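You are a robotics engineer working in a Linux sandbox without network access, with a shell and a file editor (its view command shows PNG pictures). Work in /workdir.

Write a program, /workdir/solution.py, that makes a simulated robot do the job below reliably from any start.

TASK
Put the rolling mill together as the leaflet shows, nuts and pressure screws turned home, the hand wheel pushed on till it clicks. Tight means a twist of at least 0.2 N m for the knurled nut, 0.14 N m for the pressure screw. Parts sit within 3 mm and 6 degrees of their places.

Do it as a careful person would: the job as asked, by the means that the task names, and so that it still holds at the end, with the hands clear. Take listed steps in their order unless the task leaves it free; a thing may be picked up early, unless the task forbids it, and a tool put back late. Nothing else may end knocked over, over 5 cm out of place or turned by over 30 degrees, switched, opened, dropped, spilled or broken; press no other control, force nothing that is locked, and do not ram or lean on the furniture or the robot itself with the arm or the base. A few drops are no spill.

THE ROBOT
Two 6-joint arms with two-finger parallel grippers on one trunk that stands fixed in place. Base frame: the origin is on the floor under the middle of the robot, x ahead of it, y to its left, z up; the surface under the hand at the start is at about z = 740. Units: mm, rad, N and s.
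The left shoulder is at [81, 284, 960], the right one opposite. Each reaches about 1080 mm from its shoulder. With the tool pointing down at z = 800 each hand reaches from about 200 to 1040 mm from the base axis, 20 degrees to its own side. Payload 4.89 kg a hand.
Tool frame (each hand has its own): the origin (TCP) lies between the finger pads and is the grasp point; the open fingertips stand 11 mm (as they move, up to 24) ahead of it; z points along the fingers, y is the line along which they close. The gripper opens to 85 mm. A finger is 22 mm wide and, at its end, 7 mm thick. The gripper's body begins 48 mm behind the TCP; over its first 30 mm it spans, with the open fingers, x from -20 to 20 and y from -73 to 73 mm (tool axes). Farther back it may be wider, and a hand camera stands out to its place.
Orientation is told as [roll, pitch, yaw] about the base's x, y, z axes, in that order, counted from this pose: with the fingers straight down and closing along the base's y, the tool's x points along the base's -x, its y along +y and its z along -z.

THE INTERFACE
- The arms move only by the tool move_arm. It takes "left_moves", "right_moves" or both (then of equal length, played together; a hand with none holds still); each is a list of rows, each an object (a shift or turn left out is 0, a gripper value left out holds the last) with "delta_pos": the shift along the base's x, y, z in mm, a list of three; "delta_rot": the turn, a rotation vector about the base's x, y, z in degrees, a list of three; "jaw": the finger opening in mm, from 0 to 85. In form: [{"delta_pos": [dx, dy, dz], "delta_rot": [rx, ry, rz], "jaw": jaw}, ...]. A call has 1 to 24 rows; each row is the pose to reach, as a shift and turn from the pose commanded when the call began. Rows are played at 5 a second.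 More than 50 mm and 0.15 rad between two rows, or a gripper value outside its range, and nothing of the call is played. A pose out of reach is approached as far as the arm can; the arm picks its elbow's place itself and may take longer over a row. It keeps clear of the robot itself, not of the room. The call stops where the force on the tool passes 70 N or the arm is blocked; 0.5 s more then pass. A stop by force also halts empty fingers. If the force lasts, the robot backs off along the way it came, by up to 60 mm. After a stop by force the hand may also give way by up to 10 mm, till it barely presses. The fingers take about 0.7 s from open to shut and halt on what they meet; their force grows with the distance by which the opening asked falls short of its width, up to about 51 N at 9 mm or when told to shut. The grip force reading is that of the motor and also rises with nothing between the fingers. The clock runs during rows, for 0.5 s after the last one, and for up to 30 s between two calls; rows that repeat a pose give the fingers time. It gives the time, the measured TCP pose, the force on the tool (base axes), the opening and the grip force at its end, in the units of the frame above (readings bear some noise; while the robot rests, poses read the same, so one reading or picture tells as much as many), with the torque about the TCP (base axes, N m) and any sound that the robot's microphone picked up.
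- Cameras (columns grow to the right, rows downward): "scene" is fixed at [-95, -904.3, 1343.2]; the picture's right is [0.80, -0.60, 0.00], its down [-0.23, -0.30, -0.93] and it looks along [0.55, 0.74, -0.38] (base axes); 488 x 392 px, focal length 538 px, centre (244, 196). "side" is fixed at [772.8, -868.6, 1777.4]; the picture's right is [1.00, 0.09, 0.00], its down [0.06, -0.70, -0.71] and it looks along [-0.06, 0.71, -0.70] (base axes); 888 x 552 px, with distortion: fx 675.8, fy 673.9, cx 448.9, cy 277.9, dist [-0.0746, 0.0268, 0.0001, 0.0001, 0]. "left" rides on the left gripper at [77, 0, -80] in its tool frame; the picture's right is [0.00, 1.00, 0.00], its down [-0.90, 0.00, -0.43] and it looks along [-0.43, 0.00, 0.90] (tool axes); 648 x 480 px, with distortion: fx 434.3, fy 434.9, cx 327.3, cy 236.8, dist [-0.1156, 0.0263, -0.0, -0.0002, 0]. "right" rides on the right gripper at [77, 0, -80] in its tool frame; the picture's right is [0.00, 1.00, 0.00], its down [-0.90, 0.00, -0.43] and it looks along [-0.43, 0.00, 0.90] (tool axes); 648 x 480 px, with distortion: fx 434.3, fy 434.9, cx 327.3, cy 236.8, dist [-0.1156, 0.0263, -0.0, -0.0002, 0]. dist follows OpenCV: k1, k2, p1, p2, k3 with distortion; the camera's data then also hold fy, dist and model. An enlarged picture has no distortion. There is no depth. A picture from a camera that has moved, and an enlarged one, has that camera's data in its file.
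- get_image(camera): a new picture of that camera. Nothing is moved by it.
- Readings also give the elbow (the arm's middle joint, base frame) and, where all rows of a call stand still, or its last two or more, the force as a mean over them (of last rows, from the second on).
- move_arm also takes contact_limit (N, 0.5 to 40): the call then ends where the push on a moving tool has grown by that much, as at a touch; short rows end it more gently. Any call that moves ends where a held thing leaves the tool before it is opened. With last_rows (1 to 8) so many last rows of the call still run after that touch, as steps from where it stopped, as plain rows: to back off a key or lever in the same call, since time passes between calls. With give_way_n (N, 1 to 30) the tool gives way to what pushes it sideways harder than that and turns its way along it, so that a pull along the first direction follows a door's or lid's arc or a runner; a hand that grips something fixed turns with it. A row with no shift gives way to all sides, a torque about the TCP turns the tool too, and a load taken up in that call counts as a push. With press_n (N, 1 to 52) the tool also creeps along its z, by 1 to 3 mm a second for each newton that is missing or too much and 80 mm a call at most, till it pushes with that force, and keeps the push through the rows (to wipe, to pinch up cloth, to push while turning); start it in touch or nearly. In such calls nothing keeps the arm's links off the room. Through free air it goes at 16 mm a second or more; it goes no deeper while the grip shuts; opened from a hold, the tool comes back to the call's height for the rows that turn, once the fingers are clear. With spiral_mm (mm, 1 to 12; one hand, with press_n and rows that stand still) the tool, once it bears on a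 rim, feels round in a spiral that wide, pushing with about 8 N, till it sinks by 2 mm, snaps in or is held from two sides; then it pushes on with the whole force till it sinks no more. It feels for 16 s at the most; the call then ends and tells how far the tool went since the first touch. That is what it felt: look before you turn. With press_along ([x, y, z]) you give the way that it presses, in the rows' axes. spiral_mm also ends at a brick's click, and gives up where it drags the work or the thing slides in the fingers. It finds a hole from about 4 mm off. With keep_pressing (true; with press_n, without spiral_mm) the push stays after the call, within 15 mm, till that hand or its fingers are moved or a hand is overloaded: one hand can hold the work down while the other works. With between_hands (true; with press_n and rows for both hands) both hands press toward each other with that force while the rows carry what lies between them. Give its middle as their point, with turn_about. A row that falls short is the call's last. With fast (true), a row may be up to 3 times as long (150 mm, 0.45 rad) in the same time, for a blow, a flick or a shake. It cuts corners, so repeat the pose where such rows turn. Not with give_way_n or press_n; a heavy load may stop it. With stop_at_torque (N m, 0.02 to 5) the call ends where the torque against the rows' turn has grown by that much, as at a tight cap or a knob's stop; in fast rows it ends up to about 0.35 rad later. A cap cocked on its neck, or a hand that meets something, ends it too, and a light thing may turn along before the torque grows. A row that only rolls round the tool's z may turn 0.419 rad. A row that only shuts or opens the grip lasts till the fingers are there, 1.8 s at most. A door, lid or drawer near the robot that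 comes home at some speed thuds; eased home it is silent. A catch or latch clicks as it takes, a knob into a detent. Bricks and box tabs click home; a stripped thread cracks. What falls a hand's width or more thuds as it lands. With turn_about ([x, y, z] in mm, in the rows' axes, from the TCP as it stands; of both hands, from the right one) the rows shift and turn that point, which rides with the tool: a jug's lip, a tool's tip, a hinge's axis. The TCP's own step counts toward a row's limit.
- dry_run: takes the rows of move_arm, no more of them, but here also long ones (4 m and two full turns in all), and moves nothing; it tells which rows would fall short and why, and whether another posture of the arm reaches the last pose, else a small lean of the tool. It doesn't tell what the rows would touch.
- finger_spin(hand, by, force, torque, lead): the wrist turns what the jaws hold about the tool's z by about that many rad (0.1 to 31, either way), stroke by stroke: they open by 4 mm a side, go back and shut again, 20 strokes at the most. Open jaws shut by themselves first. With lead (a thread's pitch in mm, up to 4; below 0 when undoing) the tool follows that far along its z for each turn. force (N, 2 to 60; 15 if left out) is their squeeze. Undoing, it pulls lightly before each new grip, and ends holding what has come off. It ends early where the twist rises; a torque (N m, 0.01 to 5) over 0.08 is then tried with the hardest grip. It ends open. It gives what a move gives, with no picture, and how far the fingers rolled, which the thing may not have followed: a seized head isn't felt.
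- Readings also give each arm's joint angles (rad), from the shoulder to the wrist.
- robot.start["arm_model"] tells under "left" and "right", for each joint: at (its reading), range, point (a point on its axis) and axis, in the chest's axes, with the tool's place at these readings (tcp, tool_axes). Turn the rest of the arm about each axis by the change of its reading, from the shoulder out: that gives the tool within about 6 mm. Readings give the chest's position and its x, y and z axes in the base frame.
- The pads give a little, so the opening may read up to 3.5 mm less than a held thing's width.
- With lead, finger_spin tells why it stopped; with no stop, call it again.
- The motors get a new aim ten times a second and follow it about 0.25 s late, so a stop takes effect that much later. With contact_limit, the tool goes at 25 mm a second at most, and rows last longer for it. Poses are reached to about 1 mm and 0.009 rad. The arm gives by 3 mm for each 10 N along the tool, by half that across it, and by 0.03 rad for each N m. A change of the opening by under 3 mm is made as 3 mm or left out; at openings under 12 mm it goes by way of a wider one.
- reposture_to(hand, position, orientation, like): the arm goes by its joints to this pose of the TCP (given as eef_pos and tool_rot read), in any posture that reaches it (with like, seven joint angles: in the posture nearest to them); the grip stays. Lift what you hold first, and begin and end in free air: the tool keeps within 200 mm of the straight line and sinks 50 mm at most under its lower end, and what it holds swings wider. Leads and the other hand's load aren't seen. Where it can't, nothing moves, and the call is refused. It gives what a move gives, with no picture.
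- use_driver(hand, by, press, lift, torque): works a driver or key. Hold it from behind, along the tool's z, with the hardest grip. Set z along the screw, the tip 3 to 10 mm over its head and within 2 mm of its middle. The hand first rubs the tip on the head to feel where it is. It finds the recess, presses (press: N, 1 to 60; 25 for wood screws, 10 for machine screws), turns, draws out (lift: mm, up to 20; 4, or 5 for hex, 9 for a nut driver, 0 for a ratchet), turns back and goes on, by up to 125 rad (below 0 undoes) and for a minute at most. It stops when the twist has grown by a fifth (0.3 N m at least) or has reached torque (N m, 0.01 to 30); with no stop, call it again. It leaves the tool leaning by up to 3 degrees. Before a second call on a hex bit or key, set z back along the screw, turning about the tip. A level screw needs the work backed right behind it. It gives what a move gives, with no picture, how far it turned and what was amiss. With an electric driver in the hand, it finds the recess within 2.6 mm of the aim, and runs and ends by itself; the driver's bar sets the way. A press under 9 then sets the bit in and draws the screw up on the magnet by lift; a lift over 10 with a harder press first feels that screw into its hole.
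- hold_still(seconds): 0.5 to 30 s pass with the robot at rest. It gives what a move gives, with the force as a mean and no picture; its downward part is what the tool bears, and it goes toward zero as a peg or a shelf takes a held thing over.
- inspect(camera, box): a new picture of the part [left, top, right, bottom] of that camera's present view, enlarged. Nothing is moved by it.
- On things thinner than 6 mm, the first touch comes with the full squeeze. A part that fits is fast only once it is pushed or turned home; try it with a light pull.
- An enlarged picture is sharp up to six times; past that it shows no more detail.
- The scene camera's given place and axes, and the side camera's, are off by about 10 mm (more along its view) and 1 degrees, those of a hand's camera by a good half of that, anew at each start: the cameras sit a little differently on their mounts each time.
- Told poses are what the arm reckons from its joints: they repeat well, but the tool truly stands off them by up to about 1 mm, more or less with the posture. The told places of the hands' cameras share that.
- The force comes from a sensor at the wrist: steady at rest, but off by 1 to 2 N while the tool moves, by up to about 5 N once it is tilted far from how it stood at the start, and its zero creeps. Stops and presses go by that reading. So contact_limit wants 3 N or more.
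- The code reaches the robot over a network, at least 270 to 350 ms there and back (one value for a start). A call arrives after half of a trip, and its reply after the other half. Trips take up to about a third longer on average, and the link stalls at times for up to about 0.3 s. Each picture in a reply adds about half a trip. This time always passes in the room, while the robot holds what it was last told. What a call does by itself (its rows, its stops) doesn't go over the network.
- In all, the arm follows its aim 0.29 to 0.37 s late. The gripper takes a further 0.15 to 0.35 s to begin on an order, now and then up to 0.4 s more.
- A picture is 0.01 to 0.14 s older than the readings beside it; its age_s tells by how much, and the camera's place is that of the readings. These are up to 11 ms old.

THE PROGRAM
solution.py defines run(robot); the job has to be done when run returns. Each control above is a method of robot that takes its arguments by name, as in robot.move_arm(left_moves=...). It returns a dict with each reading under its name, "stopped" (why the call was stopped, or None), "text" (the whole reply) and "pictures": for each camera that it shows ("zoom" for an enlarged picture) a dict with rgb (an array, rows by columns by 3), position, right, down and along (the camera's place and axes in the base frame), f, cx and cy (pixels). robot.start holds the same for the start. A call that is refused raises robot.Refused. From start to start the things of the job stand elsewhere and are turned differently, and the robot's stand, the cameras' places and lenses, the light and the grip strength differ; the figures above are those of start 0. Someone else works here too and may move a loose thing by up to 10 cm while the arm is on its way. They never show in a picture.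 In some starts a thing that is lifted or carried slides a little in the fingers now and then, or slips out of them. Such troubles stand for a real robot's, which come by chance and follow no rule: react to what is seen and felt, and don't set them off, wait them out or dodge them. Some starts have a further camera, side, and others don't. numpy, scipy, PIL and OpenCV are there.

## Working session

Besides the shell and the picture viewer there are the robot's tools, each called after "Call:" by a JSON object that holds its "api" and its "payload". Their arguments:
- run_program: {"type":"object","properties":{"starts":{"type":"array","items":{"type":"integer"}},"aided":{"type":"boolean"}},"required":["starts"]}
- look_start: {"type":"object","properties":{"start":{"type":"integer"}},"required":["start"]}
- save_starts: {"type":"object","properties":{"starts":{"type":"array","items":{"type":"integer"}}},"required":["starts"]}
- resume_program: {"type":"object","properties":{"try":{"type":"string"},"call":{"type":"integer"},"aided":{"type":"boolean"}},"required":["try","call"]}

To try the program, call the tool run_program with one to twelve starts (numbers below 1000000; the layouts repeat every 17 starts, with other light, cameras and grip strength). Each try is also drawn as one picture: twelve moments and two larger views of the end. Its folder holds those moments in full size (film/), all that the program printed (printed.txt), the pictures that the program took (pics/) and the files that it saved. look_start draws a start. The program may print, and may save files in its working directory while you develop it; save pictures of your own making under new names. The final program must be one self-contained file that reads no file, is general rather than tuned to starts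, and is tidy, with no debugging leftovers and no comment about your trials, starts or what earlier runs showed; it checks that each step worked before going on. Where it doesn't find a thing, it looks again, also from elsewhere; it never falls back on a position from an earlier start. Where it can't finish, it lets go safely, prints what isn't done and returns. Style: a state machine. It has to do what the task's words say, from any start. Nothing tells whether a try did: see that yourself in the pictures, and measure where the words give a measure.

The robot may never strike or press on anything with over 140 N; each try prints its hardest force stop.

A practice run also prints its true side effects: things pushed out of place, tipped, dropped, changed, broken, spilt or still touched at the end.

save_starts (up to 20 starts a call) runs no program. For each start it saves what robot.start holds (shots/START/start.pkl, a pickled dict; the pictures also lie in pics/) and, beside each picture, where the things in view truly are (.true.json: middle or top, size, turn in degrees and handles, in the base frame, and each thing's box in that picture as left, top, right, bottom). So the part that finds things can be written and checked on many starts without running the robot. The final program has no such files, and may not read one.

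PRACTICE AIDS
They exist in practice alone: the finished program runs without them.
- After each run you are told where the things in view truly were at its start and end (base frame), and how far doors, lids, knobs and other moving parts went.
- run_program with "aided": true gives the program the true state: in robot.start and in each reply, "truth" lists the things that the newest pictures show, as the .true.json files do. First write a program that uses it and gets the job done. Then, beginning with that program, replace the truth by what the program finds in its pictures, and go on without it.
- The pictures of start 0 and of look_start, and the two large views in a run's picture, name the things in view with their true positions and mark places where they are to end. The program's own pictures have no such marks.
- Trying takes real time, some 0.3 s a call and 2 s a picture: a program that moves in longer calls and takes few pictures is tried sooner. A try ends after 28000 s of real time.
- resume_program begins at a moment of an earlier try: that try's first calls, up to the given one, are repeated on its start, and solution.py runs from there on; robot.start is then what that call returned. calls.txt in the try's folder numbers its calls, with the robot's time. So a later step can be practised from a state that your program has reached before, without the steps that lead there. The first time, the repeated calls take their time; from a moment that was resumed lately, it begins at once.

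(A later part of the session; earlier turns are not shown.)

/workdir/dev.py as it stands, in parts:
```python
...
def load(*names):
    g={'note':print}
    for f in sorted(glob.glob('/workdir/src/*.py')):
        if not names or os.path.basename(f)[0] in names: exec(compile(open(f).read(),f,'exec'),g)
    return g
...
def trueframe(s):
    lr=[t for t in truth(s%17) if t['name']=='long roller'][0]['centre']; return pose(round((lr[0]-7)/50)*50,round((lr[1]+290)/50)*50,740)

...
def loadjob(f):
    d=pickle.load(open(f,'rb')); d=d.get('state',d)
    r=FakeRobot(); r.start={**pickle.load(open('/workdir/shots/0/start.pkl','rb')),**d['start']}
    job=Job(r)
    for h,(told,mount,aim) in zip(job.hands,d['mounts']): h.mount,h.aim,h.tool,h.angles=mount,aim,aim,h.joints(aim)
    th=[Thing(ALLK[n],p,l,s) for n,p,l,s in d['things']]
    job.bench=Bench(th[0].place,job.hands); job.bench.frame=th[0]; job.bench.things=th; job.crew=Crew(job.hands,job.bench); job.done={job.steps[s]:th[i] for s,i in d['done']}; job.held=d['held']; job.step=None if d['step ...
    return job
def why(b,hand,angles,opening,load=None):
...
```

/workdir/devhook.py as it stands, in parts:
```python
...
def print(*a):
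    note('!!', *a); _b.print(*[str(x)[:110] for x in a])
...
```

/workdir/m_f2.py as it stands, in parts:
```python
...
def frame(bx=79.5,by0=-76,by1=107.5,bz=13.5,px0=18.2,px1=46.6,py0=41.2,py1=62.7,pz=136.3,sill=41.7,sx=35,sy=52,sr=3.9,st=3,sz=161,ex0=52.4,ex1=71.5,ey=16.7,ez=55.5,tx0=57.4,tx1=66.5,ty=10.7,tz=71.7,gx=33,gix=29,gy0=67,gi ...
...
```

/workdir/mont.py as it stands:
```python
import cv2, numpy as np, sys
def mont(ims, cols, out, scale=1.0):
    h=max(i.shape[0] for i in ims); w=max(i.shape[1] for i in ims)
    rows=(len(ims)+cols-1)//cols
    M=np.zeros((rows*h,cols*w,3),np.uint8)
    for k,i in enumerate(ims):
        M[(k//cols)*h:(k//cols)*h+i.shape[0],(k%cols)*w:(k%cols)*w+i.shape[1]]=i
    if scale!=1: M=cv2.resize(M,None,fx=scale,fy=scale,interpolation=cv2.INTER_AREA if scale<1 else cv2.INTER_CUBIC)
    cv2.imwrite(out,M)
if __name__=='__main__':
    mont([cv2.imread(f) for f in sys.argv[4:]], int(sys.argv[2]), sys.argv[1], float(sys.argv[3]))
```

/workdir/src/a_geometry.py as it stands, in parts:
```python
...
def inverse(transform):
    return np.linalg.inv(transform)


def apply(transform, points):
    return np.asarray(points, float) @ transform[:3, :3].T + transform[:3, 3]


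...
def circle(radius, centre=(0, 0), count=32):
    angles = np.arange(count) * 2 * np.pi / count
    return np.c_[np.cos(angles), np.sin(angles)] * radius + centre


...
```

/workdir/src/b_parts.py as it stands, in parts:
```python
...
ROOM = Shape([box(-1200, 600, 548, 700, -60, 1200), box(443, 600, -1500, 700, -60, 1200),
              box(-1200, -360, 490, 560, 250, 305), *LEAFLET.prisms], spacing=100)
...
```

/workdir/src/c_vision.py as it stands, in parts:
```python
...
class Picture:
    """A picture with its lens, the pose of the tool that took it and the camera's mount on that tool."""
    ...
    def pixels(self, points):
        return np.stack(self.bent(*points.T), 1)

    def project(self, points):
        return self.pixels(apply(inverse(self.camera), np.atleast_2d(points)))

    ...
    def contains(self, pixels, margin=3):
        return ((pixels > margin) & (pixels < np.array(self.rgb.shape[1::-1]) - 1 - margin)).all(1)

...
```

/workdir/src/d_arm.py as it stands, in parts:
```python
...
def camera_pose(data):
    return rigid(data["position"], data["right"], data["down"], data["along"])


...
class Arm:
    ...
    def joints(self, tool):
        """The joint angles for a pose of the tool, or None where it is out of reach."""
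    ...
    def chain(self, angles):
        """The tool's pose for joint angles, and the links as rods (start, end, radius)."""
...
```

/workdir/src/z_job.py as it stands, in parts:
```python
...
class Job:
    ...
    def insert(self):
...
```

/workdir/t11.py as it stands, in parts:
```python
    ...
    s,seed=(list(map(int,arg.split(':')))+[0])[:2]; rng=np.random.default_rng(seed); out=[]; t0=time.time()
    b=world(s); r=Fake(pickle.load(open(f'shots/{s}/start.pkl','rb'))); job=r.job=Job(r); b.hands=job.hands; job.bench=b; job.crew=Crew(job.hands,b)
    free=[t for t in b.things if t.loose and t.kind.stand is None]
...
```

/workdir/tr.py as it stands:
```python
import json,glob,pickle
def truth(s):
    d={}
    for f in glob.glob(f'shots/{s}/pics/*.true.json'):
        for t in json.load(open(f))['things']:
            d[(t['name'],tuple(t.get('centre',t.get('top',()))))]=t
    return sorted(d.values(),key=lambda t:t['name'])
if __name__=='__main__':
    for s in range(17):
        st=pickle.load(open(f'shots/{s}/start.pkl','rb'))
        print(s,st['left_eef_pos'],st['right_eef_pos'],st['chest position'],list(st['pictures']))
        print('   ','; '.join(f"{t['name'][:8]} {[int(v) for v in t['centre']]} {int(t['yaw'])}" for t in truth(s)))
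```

```bash
cd /workdir && cat dev.py show.py; cat t9.py | head -50; sed -n 470,523p runs/021_start18/log.txt | cut -c1-220
```

```text
import pickle,glob,os,sys
def load(*names):
    g={'note':print}
    for f in sorted(glob.glob('/workdir/src/*.py')):
        if not names or os.path.basename(f)[0] in names: exec(compile(open(f).read(),f,'exec'),g)
    return g
globals().update(load(*os.environ.get('MODS','')))
from mont import mont
def campose(p):
    T=np.eye(4); R=np.c_[p['right'],p['down'],p['along']]; u,_,v=np.linalg.svd(R); T[:3,:3]=u@v; T[:3,3]=p['position']; return T
def toolpose(st,h):
    return pose(*st[h+'_eef_pos'],*np.degrees(st[h+'_tool_rot']))@np.diag([-1.,1,-1,1])
def told_mount(start,h):
    s=pickle.load(open(f'/workdir/shots/{start}/start.pkl','rb')); return inverse(toolpose(s,h))@campose(s['pictures'][h])
def P(run,name,mounts=None,start=0):
    d=pickle.load(open(glob.glob(f'/workdir/runs/{run}*/{name}.pkl')[0],'rb')); st=d['state']
    h='left' if np.linalg.norm(d['position']-st['left_eef_pos'])<130 else 'right'
    m=told_mount(start,h)
    p=Picture(d,campose(d)@inverse(m),m if mounts is None else mounts[h]); p.hand=h; p.width=st[h+'_grip_width']; p.name=name
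    return p
def draw(pic,items,scale=1,im=None):
    if im is None: im=cv2.resize(pic.rgb[...,::-1],None,fx=scale,fy=scale,interpolation=cv2.INTER_CUBIC)
    for it in items:
        sh,seen=it[:2]
        i,px,n=pic.outline(sh,seen,it[2] if len(it)>2 else ())
        for q in px: cv2.circle(im,tuple(np.round(((q+.5)*scale-.5)*16).astype(int)),12,(255,0,255),-1,cv2.LINE_AA,4)
    return im
def fitdims(build,dims,free,pics,places,spread,reaches,blockers=lambda k:()):
    """joint fit of poses and dimensions"""
    dims=dict(dims); spread=np.r_[spread,[2.0]*len(free)]; n=len(spread)-len(free); x=np.zeros(n)
    for reach in reaches:
        sh=build(**dims); seen=places(x); nud=[places(x+.01*r) for r in np.eye(n)]
        dP=[]
        for f in free:
            e=build(**{**dims,f:dims[f]+.01}).edges[sh.index]; dP.append(e[:,0]+sh.share[:,None]*(e[:,1]-e[:,0]))
        A=[];g=[];w=[];W=[];sup=[]
        for k,p in enumerate(pics):
            i,px,nm=p.outline(sh,seen[k],blockers(k)); pts=sh.points[i]
            if len(i)<5: sup.append(0); continue
            sc=p.focal[0]/np.median(apply(seen[k],pts)[:,2]); wd=max(reach*sc,1.5)
            o,c=p.edge_offsets(px,nm,wd)
            J=[((p.pixels(apply(q[k],pts))-px)*nm).sum(1) for q in nud]+[((p.pixels(apply(seen[k],q[i]))-px)*nm).sum(1) for q in dP]
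            A.append(np.array(J).T*100*spread); g.append(o); w.append(c/(1+.5*wd)**2); W.append(np.full(len(i),wd)); sup.append(np.mean(c*(np.abs(o)<max(.5*sc,1.2))))
        A=np.vstack(A); g,w,W=map(np.concatenate,(g,w,W)); st=np.zeros(len(spread))
        for t in (1,.6,.4,.3):
            r=w/(1+((g-A@st)/(t*W))**2)**2; N=A.T@(A*r[:,None])+np.eye(len(st)); st=np.linalg.solve(N,A.T@(r*g)-np.r_[x,np.zeros(len(free))]/spread)
        st*=spread; x=x+st[:n]
        for f,d in zip(free,st[n:]): dims[f]+=d
    sd=np.sqrt(np.diag(np.linalg.inv(N)))*spread
    print('support',np.round(sup,2)); print(', '.join(f'{f}={dims[f]:.2f}({s:.2f})' for f,s in zip(free,sd[n:])))
    return x,dims
np.set_printoptions(precision=2,suppress=True,linewidth=200)

def PP(f):
    d=pickle.load(open(f,'rb')); d['rgb']=cv2.imdecode(d['rgb'],1)
    tool=camera_pose(d)@inverse(d['told']); p=Picture(d,tool,d['mount'],[(hand_shape(round(max(d['opening'],0)),False),tool)]); p.side=d['side']; p.opening=d['opening']
    return p
from tr import truth
KINDS={k.name:k for k in PARTS}
def truepose(t):
    k=KINDS[t['name']]; yaw=t['yaw']+(90 if 'roller' not in t['name'] else 0)
    if 'short' in t['name']: yaw=0
    return k,pose(*t['centre'],yaw=yaw)@pose(*-k.shape.centre)
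def trueframe(s):
    lr=[t for t in truth(s%17) if t['name']=='long roller'][0]['centre']; return pose(round((lr[0]-7)/50)*50,round((lr[1]+290)/50)*50,740)

class FakeRobot: pass
ALLK={k.name:k for k in [FRAME,*HOLDERS,*PARTS]}
def loadjob(f):
    d=pickle.load(open(f,'rb')); d=d.get('state',d)
    r=FakeRobot(); r.start={**pickle.load(open('/workdir/shots/0/start.pkl','rb')),**d['start']}
    job=Job(r)
    for h,(told,mount,aim) in zip(job.hands,d['mounts']): h.mount,h.aim,h.tool,h.angles=mount,aim,aim,h.joints(aim)
    th=[Thing(ALLK[n],p,l,s) for n,p,l,s in d['things']]
    job.bench=Bench(th[0].place,job.hands); job.bench.frame=th[0]; job.bench.things=th; job.crew=Crew(job.hands,job.bench); job.done={job.steps[s]:th[i] for s,i in d['done']}; job.held=d['held']; job.step=None if d['step'] is None else job.steps[d['step']]
    return job
def why(b,hand,angles,opening,load=None):
    tool=hand.chain(angles)[0]; c,r=(q[:-2] for q in hand.bulk(tuple(angles))); hs=hand_shape(round(opening))
    o={'arm-'+n:s.nearest(apply(inverse(p),c),r) for n,s,p in [('room',ROOM,b.frame.place),('table',TABLE,b.frame.place)]+[(t.kind.name,t.kind.shape,t.place) for t in b.things]}
    o['arm-stand']=STAND.nearest(c[24:],r[24:]); o['other']=b.room_from_other_arm(hand,angles)
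    for nm,sh,pl in [('hand',hs,tool)]+([('load',load.shape,tool@load.place)] if load else []):
        o[nm+'-h']=b.height(sh,pl)
        for n,s,p in [('room',ROOM,b.frame.place),('stand',STAND,np.eye(4))]+[(t.kind.name,t.kind.shape,t.place) for t in b.things]: o[nm+'-'+n]=min(o.get(nm+'-'+n,99),sh.gap(pl,s,p))
    k=min(o,key=o.get); return k,round(o[k],1)
# show.py RUN n n n ...   (append 'o' to overlay the map; 'z' to zoom on the centre)
from dev import *
import glob
run=glob.glob(f'runs/{sys.argv[1]}*')[0]; ims=[]; K={k.name:k for k in [FRAME,*HOLDERS,*PARTS]}
for a in sys.argv[2:]:
    n=int(a.rstrip('oz')); f=f'{run}/p{n:03d}.pkl'; p=PP(f); st=pickle.load(open(f,'rb'))['state']; sc=2 if 'z' in a else 1
    items=[]
    if 'o' in a and st:
        sol=[(K[k].shape,T) for k,T,_,_ in st['things']]
        if st['held']: sol.append((K[st['held'][0]].shape,p.tool@st['held'][1]))
        items=[(s,inverse(p.camera)@T,[x for x in sol if x[1] is not T]) for s,T in sol]
    im=draw(p,items,sc)
    if sc==2: im=im[300:780,330:978]
    im=np.ascontiguousarray(im); cv2.putText(im,a,(5,20),0,.7,(0,255,255),2); ims.append(im)
mont(ims,2 if len(ims)<5 else 3,'view/a.png',1)
from dev import *
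from types import SimpleNamespace as NS
def setup(run,n,side):
    job=loadjob(f'runs/{run}/p{n:03d}.pkl'); h=job.hands[side]; k=ALLK[job.held[0]]; return job,h,k,NS(shape=k.shape,place=job.held[1])
def explain(b,h,target,op,load):
    end=h.joints(target); print(' start',h.angles,why(b,h,h.angles,op,load),'end',end,None if end is None else why(b,h,end,op,load))
    if end is None: return
    for stops in itertools.islice(b.detours(h,target,h.angles,end,load),6):
        if any(a is None for a in stops): print('  none',[a is None for a in stops]); continue
        print('  ',' '.join(f'{w[0]}{w[1]:.0f}' if (w:=why(b,h,a,op,load))[1]<18 else '.' for a in b.sweep(h,stops,1.0)))
if __name__=='__main__':
  for run,n in (('020_start18',28),('020_start21',43),('020_start26',44)):
    job,h,k,load=setup(run,n,0); b=job.bench
    grip=min((Grip(t@g.tool,g.width,0,0),np.abs(t@g.tool-inverse(load.place)).sum(),g)[::-1][1:]+(g,) if 0 else (np.abs((t@g.tool-inverse(load.place))*[20,20,20,1]).sum(),i) for i,g in enumerate(k.grips) for t in k.twins)[1]
    g=k.grips[grip]; P_=Planner(b,job.step); th=Thing(k,h.tool@load.place)
    twin=min(k.twins,key=lambda t:np.abs((t@g.tool-inverse(load.place))*[20,20,20,1]).sum()); print(run,'twin',twin[:3,:3].diagonal())
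    goal=P_.put_aside(h,th,g); print(goal[:3,3]); explain(b,h,raised(goal@inverse(load.place),40),g.width,load); explain(b,h,raised(goal@g.tool,40),g.width,NS(shape=k.shape,place=inverse(g.tool)))
  #245 t=674 move l12 [39] -> [811.3 -29.  827.2] F[-0.3  1.2 -0.6] w39.2 g0.1 
  [p082 left]
seen 0.74 [-1.9   2.55  0.17  0.01 -0.03  0.07]
== grasp step 11 knurled nut cpu 29
  #247 t=678 move l6 contact=5.0 -> [818.1 -21.1 767.1] F[ 0.4  0.4 -0.3] w39.2 g0.0 
  #248 t=679 move l1 [0] -> [818.1 -21.2 767.2] F[ 0.4  0.6 -0.6] w25.5 g44.8 
  [p083 left]
held 0.75 [-1.03  0.23  0.57  0.03 -0.05 -0.76] [ 0.41 -0.01 -0.73  0.1  -0.87 -0.02]
  #250 t=681 move l3  -> [818.6 -21.8 807.9] F[ 0.9  0.2 -1.1] w25.5 g45.4 
== carry step 11 knurled nut cpu 29
  #251 t=685 move l11  -> [881.6  47.2 938.4] F[-0.7  0.1 -0.5] w25.5 g45.2 
== align step 11 knurled nut cpu 29
  [p084 left]
hold 0.76 [-0.6  -0.13  0.65  0.01 -0.85 -0.02]
error [-1.03  0.11  0.71 -0.19  1.05 -0.28]
  #253 t=686 move l1 contact=5.0 -> [881.8  48.8 938.2] F[ 0.5 -0.5 -1.2] w25.5 g44.4 
  [p085 left]
hold 0.76 [-0.2   0.02  0.26 -0.02 -0.02 -0.05]
error [-0.09 -0.61  0.61  0.07 -0.2  -0.28]
  #255 t=688 move l1 contact=5.0 -> [881.8  48.5 934.2] F[0.  0.3 0. ] w25.5 g45.0 
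  [p086 left]
hold 0.77 [-0.07  0.02  0.09 -0.1  -0.43  0.03]
error [-0.1  -0.59 -0.19  0.07 -0.19 -0.28]
== insert step 11 knurled nut cpu 30
  #257 t=690 move l4 contact=7.0 -> [881.8  47.9 923.6] F[0.4 0.4 0.9] w25.5 g44.4 STOP stopped in row 4 (left hand): the force on the tool changed by as much as was asked; the c
short 7.54
== release step 11 knurled nut cpu 30
  #258 t=692 move l1 [33] -> [881.7  47.8 923.5] F[ 0.3 -0.3  0. ] w32.5 g0.2 
  #259 t=693 move l1  -> [881.9  47.8 946.4] F[ 0.4  0.2 -1. ] w32.5 g0.0 
== verify step 11 knurled nut cpu 30
  #260 t=695 move l2 [85] -> [ 844.6   47.4 1019.5] F[ 0.9  0.2 -1. ] w85.1 g0.1 
  [p087 left]
seat 0.57 8.66
  #262 t=698 move l7 [85] -> [ 858.4   78.8 1019.6] F[ 0.1  0.9 -0.6] w85.1 g0.0 
  [p088 left]
seat 0.77 8.6
  #264 t=703 move l13 [85] -> [ 851.4   24.3 1018. ] F[ 0.1  0.3 -0.4] w85.1 g0.0 
  [p089 left]
seat 0.78 8.84
== regrip step 11 knurled nut cpu 30
!! Setback: the left arm has no clear way
== recover step 11 knurled nut cpu 30
== verify step 11 knurled nut cpu 30
  #266 t=705 move l5 [85] -> [ 844.2   47.6 1019.1] F[ 0.7 -0.2 -0.6] w85.1 g0.1 
  [p090 left]
seat 0.57 8.27
  #268 t=708 move l7 [85] -> [ 858.5   78.5 1019.4] F[ 0.4 -0.6 -1.5] w85.1 g0.0 
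  [p091 left]
seat 0.8 8.27
  #270 t=713 move l13 [85] -> [ 852.1   24.2 1018.3] F[ 0.4  1.3 -0.9] w85.1 g0.0 
  [p092 left]
seat 0.8 8.27
== regrip step 11 knurled nut cpu 31
!! Setback: the left arm has no clear way
```

```bash
cd /workdir && grep -n "met something" runs/021_start21/log.txt | head -3; awk '/== choose step 9/{f=1} f{print; n++} n>60{exit}' runs/021_start21/log.txt | cut -c1-220
```

```text
398:!! Setback: the fingers met something over the bridge plate
415:!! Setback: the fingers met something over the bridge plate
432:!! Setback: the fingers met something over the bridge plate
== choose step 9 bridge plate cpu 26
plan left bridge plate [575.56 522.79 746.04] tilt 39.99 skew 28 w 24 goal [587.29 199.48 740.11]
== approach step 9 bridge plate cpu 27
  #209 t=470 move l24 [60] -> [538.7 478.9 815.8] F[ 1.6 -2.1  0.7] w60.4 g0.0 
  [p072 left]
seen 0.94 [-0.36 -0.59 -0.71 -0.05  0.03 -0.14]
== grasp step 9 bridge plate cpu 27
  #211 t=474 move l7 contact=5.0 -> [547.9 476.7 793.5] F[ 1.5 -1.8  0.3] w60.4 g0.1 STOP stopped in row 5 (left hand): the arm was blocked (forearm on something outside); the comm
!! Setback: the fingers met something over the bridge plate
== recover step 9 bridge plate cpu 27
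  #212 t=477 move l7 contact=10.0 -> [547.8 475.9 853.4] F[ 1.4 -1.8  0.1] w60.4 g0.0 
== search step 9 bridge plate cpu 27
  #213 t=483 move l24 [85] -> [513.9 457.3 959.3] F[ 0.5 -0.5  0. ] w85.1 g0.2 
  #214 t=485 move l4 [85] -> [502.1 450.  965. ] F[ 0.9 -0.1  0.4] w85.1 g0.1 
  [p073 left]
lacking [] []
== choose step 9 bridge plate cpu 27
plan left bridge plate [575.32 522.47 746.04] tilt 40.0 skew 28 w 24 goal [587.29 199.48 740.11]
== approach step 9 bridge plate cpu 29
  #216 t=493 move l24 [60] -> [538.8 477.7 954.6] F[ 1.1 -1.8  0.2] w60.4 g0.0 
  #217 t=495 move l6 [60] -> [538.1 478.2 816.5] F[ 1.5 -2.2  0.6] w60.4 g0.0 
  [p074 left]
seen 0.93 [ 0.04 -0.34 -0.6  -0.04  0.02 -0.09]
== grasp step 9 bridge plate cpu 29
  #219 t=499 move l7 contact=5.0 -> [547.7 475.8 796.7] F[ 1.3 -2.   0.5] w60.4 g0.0 STOP stopped in row 4 (left hand): the arm was blocked (forearm on something outside); the comm
!! Setback: the fingers met something over the bridge plate
== recover step 9 bridge plate cpu 29
  #220 t=502 move l7 contact=10.0 -> [547.6 475.5 857.1] F[ 1.3 -1.8  0. ] w60.4 g0.0 
== search step 9 bridge plate cpu 29
  #221 t=508 move l24 [85] -> [513.5 457.2 958.5] F[ 0.5 -0.9  0.2] w85.1 g0.0 
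  #222 t=510 move l4 [85] -> [502.6 449.9 964.9] F[ 0.6 -0.3  0. ] w85.1 g0.1 
  [p075 left]
lacking [] []
== choose step 9 bridge plate cpu 29
plan left bridge plate [575.13 522.35 746.01] tilt 39.99 skew 28 w 24 goal [587.29 199.48 740.11]
== approach step 9 bridge plate cpu 30
  #224 t=518 move l24 [60] -> [538.3 477.3 954. ] F[ 1.4 -2.   0.2] w60.4 g0.0 
  #225 t=520 move l6 [60] -> [538.2 478.6 815.5] F[ 1.7 -2.2  0.4] w60.4 g0.1 
  [p076 left]
seen 0.95 [ 0.33 -0.36 -0.61 -0.04  0.02 -0.04]
== grasp step 9 bridge plate cpu 30
  #227 t=523 move l7 contact=5.0 -> [546.7 474.8 797.7] F[ 1.5 -1.8  0.2] w60.4 g0.1 STOP stopped in row 4 (left hand): the arm was blocked (forearm on something outside); the comm
!! Setback: the fingers met something over the bridge plate
== recover step 9 bridge plate cpu 30
  #228 t=526 move l7 contact=10.0 -> [546.7 474.6 857.4] F[ 1.6 -2.1  0.3] w60.4 g0.1 
== search step 9 bridge plate cpu 30
  #229 t=532 move l24 [85] -> [514.  457.2 958.4] F[ 0.6 -0.6  0.1] w85.1 g0.0 
  #230 t=534 move l4 [85] -> [502.7 450.2 964.4] F[ 0.8 -0.3  0.1] w85.1 g0.0 
  [p077 left]
lacking [] []
== choose step 9 bridge plate cpu 31
plan left bridge plate [575.5  522.47 746.03] tilt 40.0 skew 28 w 24 goal [587.29 199.48 740.11]
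== approach step 9 bridge plate cpu 32
  #232 t=542 move l24 [60] -> [538.8 477.8 954.1] F[ 1.1 -2.2 -0.4] w60.4 g0.1 
  #233 t=544 move l6 [60] -> [538.4 478.6 816.2] F[ 1.7 -2.   0.5] w60.4 g0.1 
  [p078 left]
seen 0.95 [-0.19 -0.35 -0.63 -0.04  0.02 -0.08]
== grasp step 9 bridge plate cpu 32
  #235 t=548 move l7 contact=5.0 -> [546.5 474.4 798.4] F[ 1.2 -1.8 -0.1] w60.4 g0.0 STOP stopped in row 4 (left hand): the arm was blocked; the commanded pose is now the measured 
!! Setback: the fingers met something over the bridge plate
== recover step 9 bridge plate cpu 32
```

View /workdir/runs/021_start21/film.png

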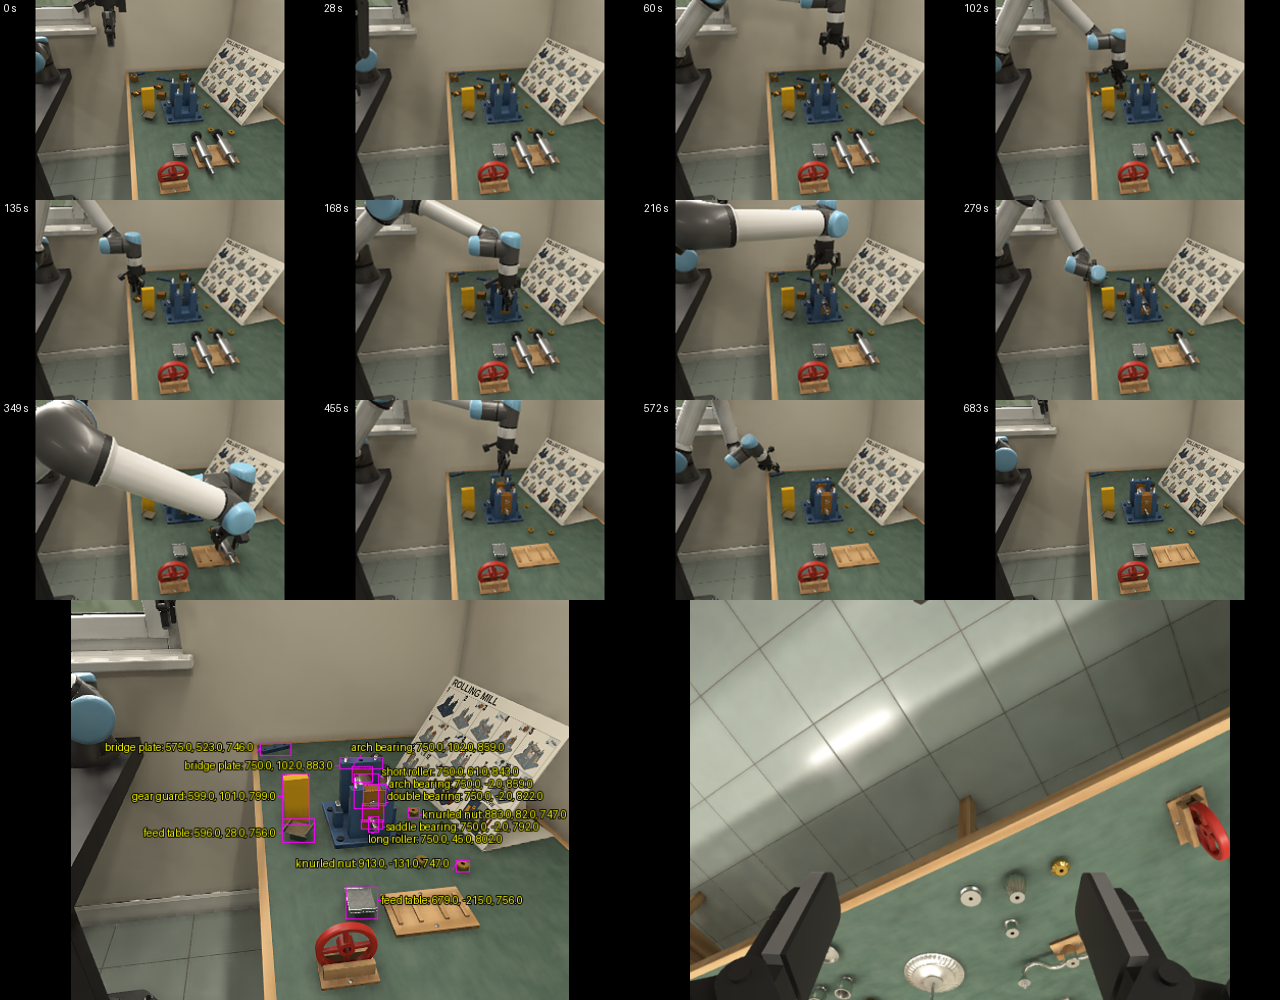

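```bash
cd /workdir && export OMP_NUM_THREADS=1 && cat > /tmp/a.py <<'E'
import sys; sys.path.insert(0,'/workdir')
from dev import *
job=loadjob('runs/021_start21/p072.pkl'); h=job.hands[0]; b=job.bench
t=h.aim.copy(); print(t, b.frame.place)
for pos in ([538.7,478.9,815.8],[547.9,476.7,793.5],[546.5,474.4,798.4]):
    t[:3,3]=pos; a=h.joints(t); print(a, why(b,h,a,60))
    for s,e,r in h.chain(a)[1]: print('   ',apply(inverse(b.frame.place),s),apply(inverse(b.frame.place),e),r, ' base ',s,e)
E
python3 /tmp/a.py; sed -n 209,213p runs/021_start21/calls.txt | cut -c1-600; grep -n "#211" -A1 runs/021_start21/log.txt
```

```text
[[  0.48   0.78   0.4  539.56]
 [  0.6   -0.63   0.5  478.16]
 [  0.64  -0.    -0.77 815.43]
 [  0.     0.     0.     1.  ]] [[  1.     0.     0.   750.44]
 [ -0.     1.     0.    49.47]
 [  0.     0.     1.   740.11]
 [  0.     0.     0.     1.  ]]
[-0.19  0.5   2.45  3.52  2.   -2.57] ('arm-room', np.float64(8.7))
    [-690.46  370.49   59.99] [-690.46  370.49  219.99] 75  base  [ 60.  420.  800.1] [ 60.  420.  960.1]
    [-664.12  235.03  219.99] [-462.72  274.19  592.18] 55  base  [ 86.34 284.54 960.1 ] [ 287.74  323.69 1332.3 ]
    [-485.24  390.02  592.18] [-460.43  262.41  592.18] 56  base  [ 265.22  439.52 1332.3 ] [ 290.03  311.91 1332.3 ]
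    [-487.73  402.79  592.18] [-416.12  416.71  207.03] 42  base  [ 262.74  452.28 1332.3 ] [334.34 466.2  947.14]
    [-420.51  439.29  207.03] [-391.88  292.04  207.03] 42  base  [329.95 488.78 947.14] [358.58 341.54 947.14]
    [-408.41  288.83  196.23] [-309.25  308.11  261.01] 42  base  [342.05 338.32 936.35] [ 441.21  357.6  1001.13]
    [-317.31  298.09  276.33] [-275.01  350.72  195.92] 42  base  [ 433.15  347.58 1016.44] [475.45 400.21 936.03]
[-0.18  0.59  2.42  3.57  2.   -2.56] ('hand-bridge plate', np.float64(16.0))
    [-690.46  370.49   59.99] [-690.46  370.49  219.99] 75  base  [ 60.  420.  800.1] [ 60.  420.  960.1]
    [-665.55  234.76  219.99] [-433.64  277.33  573.59] 55  base  [ 84.91 284.27 960.1 ] [ 316.81  326.82 1313.7 ]
    [-454.95  393.39  573.59] [-431.48  265.52  573.59] 56  base  [ 295.52  442.88 1313.7 ] [ 318.98  315.02 1313.7 ]
    [-457.29  406.17  573.59] [-405.99  415.59  185.08] 42  base  [ 293.17  455.67 1313.7 ] [344.47 465.08 925.19]
    [-410.14  438.21  185.08] [-383.06  290.68  185.08] 42  base  [340.32 487.71 925.19] [367.4  340.17 925.19]
    [-399.66  287.63  174.35] [-300.05  305.91  238.71] 42  base  [350.79 337.12 914.46] [450.41 355.4  978.83]
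    [-308.11  295.89  254.03] [-265.81  348.52  173.62] 42  base  [442.35 345.38 994.14] [484.65 398.01 913.73]
[-0.18  0.57  2.42  3.56  2.01 -2.55] ('arm-room', np.float64(17.8))
    [-690.46  370.49   59.99] [-690.46  370.49  219.99] 75  base  [ 60.  420.  800.1] [ 60.  420.  960.1]
    [-666.28  234.63  219.99] [-440.65  274.78  577.9 ] 55  base  [ 84.17 284.13 960.1 ] [ 309.81  324.27 1318.01]
    [-461.32  390.95  577.9 ] [-438.55  262.97  577.9 ] 56  base  [ 289.14  440.45 1318.01] [ 311.91  312.46 1318.01]
    [-463.6   403.75  577.9 ] [-406.91  413.84  190.16] 42  base  [ 286.86  453.25 1318.01] [343.56 463.34 930.27]
    [-410.94  436.49  190.16] [-384.66  288.81  190.16] 42  base  [339.53 485.98 930.27] [365.8  338.3  930.27]
    [-401.3   285.85  179.46] [-301.45  303.61  243.61] 42  base  [349.16 335.34 919.57] [449.01 353.1  983.73]
    [-309.51  293.59  258.93] [-267.21  346.22  178.52] 42  base  [440.95 343.08 999.04] [483.25 395.71 918.63]
209 470.1 s move_arm
210 470.4 s get_image
211 473.6 s move_arm
212 477.0 s move_arm
213 482.9 s move_arm
397:  #211 t=474 move l7 contact=5.0 -> [547.9 476.7 793.5] F[ 1.5 -1.8  0.3] w60.4 g0.1 STOP stopped in row 5 (left hand): the arm was blocked (forearm on something outside); the comm
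398-!! Setback: the fingers met something over the bridge plate
```

```bash
cd /workdir && export OMP_NUM_THREADS=1 && ls shots; ls runs/021_start21/film; ls runs/021_start21 | grep -v "^p0\|state" ; cat > /tmp/a.py <<'E'
import sys; sys.path.insert(0,'/workdir')
from dev import *
ims=[]
for s in range(0,17):
    st=pickle.load(open(f'shots/{s}/start.pkl','rb')); d=st['pictures']['scene']; p=Picture(d,camera_pose(d),np.eye(4)); F=trueframe(s)
    im=p.rgb[...,::-1].copy()
    for e in ROOM.edges:
        pts=apply(F,np.linspace(e[0],e[1],200)); c=apply(inverse(p.camera),pts); px=p.pixels(c[c[:,2]>50])
        for q in px[p.contains(px)]: cv2.circle(im,tuple(np.round(q).astype(int)),0,(255,0,255),-1)
    cv2.putText(im,f'{s} {F[:2,3]}',(5,380),0,.6,(0,255,255),2); ims.append(im); print(s,d['position'],F[:3,3],list(st['pictures']))
mont(ims[:12],4,'view/a.png',1)
E
python3 /tmp/a.py
```

```text
0
1
10
11
12
13
14
15
16
2
3
4
5
6
7
8
9
00_0s.png
01_28s.png
02_60s.png
03_102s.png
04_135s.png
05_168s.png
06_216s.png
07_279s.png
08_349s.png
09_455s.png
10_572s.png
11_683s.png
calls.txt
film
film.png
log.txt
pics
printed.txt
solution.py
0 [ -95.  -904.3 1343.2] [700.  50. 740.] ['scene', 'right', 'left', 'side']
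1 [  45.  -571.6 1149.9] [850. 100. 740.] ['scene', 'right', 'left', 'side']
2 [ 172.3 -678.7 1248.9] [800. 100. 740.] ['scene', 'right', 'left', 'side']
3 [ 205.1 -811.6 1266.6] [550. 100. 740.] ['scene', 'right', 'left', 'side']
4 [  356.9 -1067.8  1417.1] [750.  50. 740.] ['scene', 'right', 'left', 'side']
5 [   7.6 -735.7 1248.4] [500.  50. 740.] ['scene', 'right', 'left', 'side']
6 [ 226.9 -780.9 1224.4] [600.  50. 740.] ['scene', 'right', 'left', 'side']
7 [  30.5 -970.2 1370.7] [750. 100. 740.] ['scene', 'right', 'left', 'side']
8 [ 360.1 -722.2 1249.3] [800.  50. 740.] ['scene', 'right', 'left', 'side']
9 [ 654.3 -722.9 1259.2] [850. 100. 740.] ['scene', 'right', 'left', 'side']
10 [  83.2 -644.5 1248.3] [550. 100. 740.] ['scene', 'right', 'left', 'side']
11 [ 258.7 -836.  1166.7] [800.  50. 740.] ['scene', 'right', 'left', 'side']
12 [ 101.5 -786.4 1339.8] [600.  50. 740.] ['scene', 'right', 'left', 'side']
13 [ 290.3 -664.7 1236.5] [750. 100. 740.] ['scene', 'right', 'left', 'side']
14 [  112.1 -1048.   1336.5] [550. 100. 740.] ['scene', 'right', 'left', 'side']
15 [   4.1 -894.9 1323.7] [750. 100. 740.] ['scene', 'right', 'left', 'side']
16 [ 280.  -636.7 1211.5] [800. 150. 740.] ['scene', 'right', 'left', 'side']
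```

View /workdir/view/a.png

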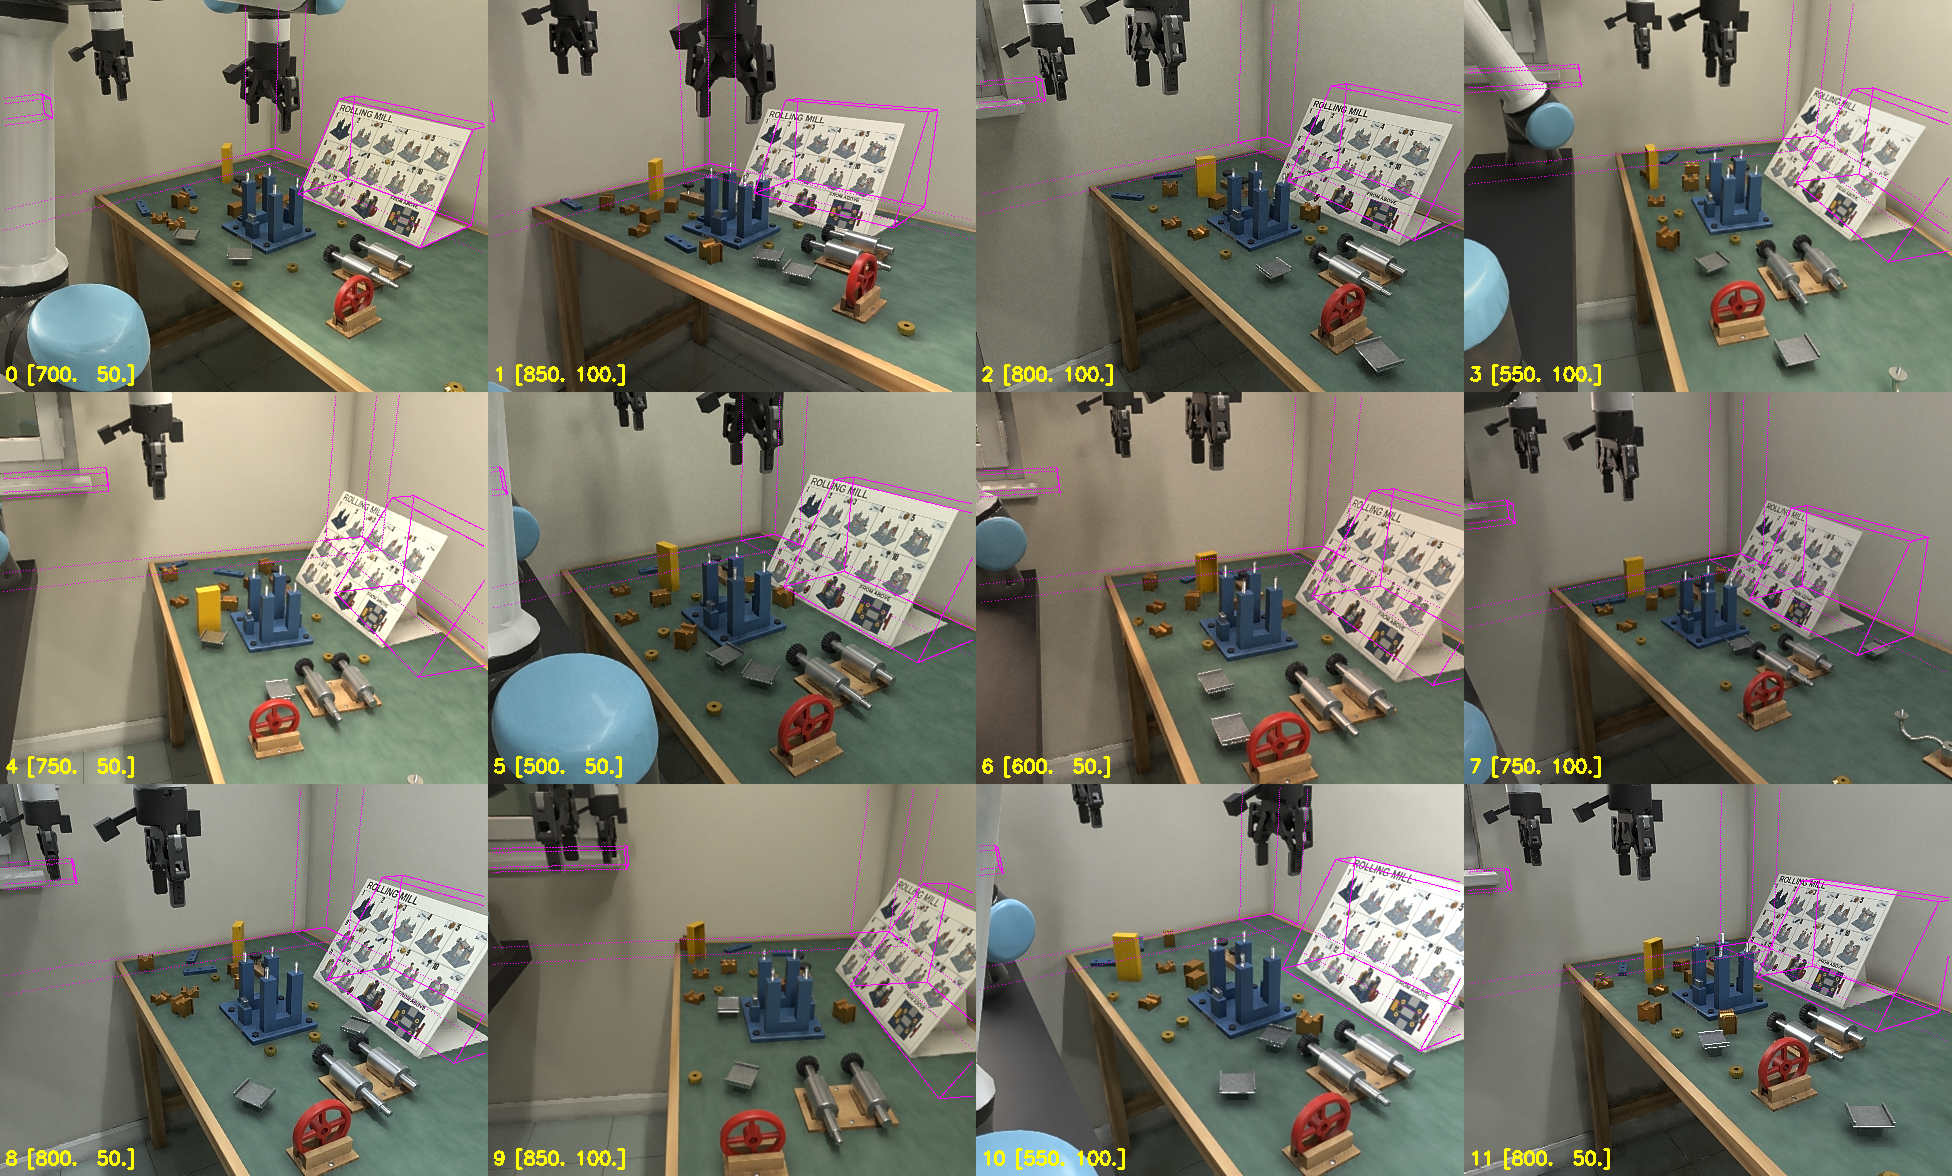

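```bash
cd /workdir && export OMP_NUM_THREADS=1 && cat > /tmp/a.py <<'E'
import sys; sys.path.insert(0,'/workdir')
from dev import *
ims=[]
for s in range(0,17):
    st=pickle.load(open(f'shots/{s}/start.pkl','rb')); d=st['pictures']['side']; p=Picture(d,camera_pose(d),np.eye(4)); F=trueframe(s)
    # top-down map of the table
    xs=np.arange(500,-300,-2.5); ys=np.arange(600,-600,-2.5); G=np.array([[x,y,0] for x in xs for y in ys])
    px=p.project(apply(F,G)).reshape(len(xs),len(ys),2).astype(np.float32)
    im=cv2.remap(p.rgb[...,::-1],px[...,0],px[...,1],cv2.INTER_LINEAR)
    for y in range(-400,401,200): cv2.line(im,(int((600-y)/2.5),0),(int((600-y)/2.5),20),(0,255,255),1)
    cv2.rectangle(im,(int((600-150)/2.5),int((500-445)/2.5)),(int((600+285)/2.5),int((500-230)/2.5)),(255,0,255),1)
    cv2.putText(im,f'{s}',(5,310),0,.6,(0,255,255),2); ims.append(im)
mont(ims,4,'view/a.png',1)
E
python3 /tmp/a.py
```

```text
(no output)
```

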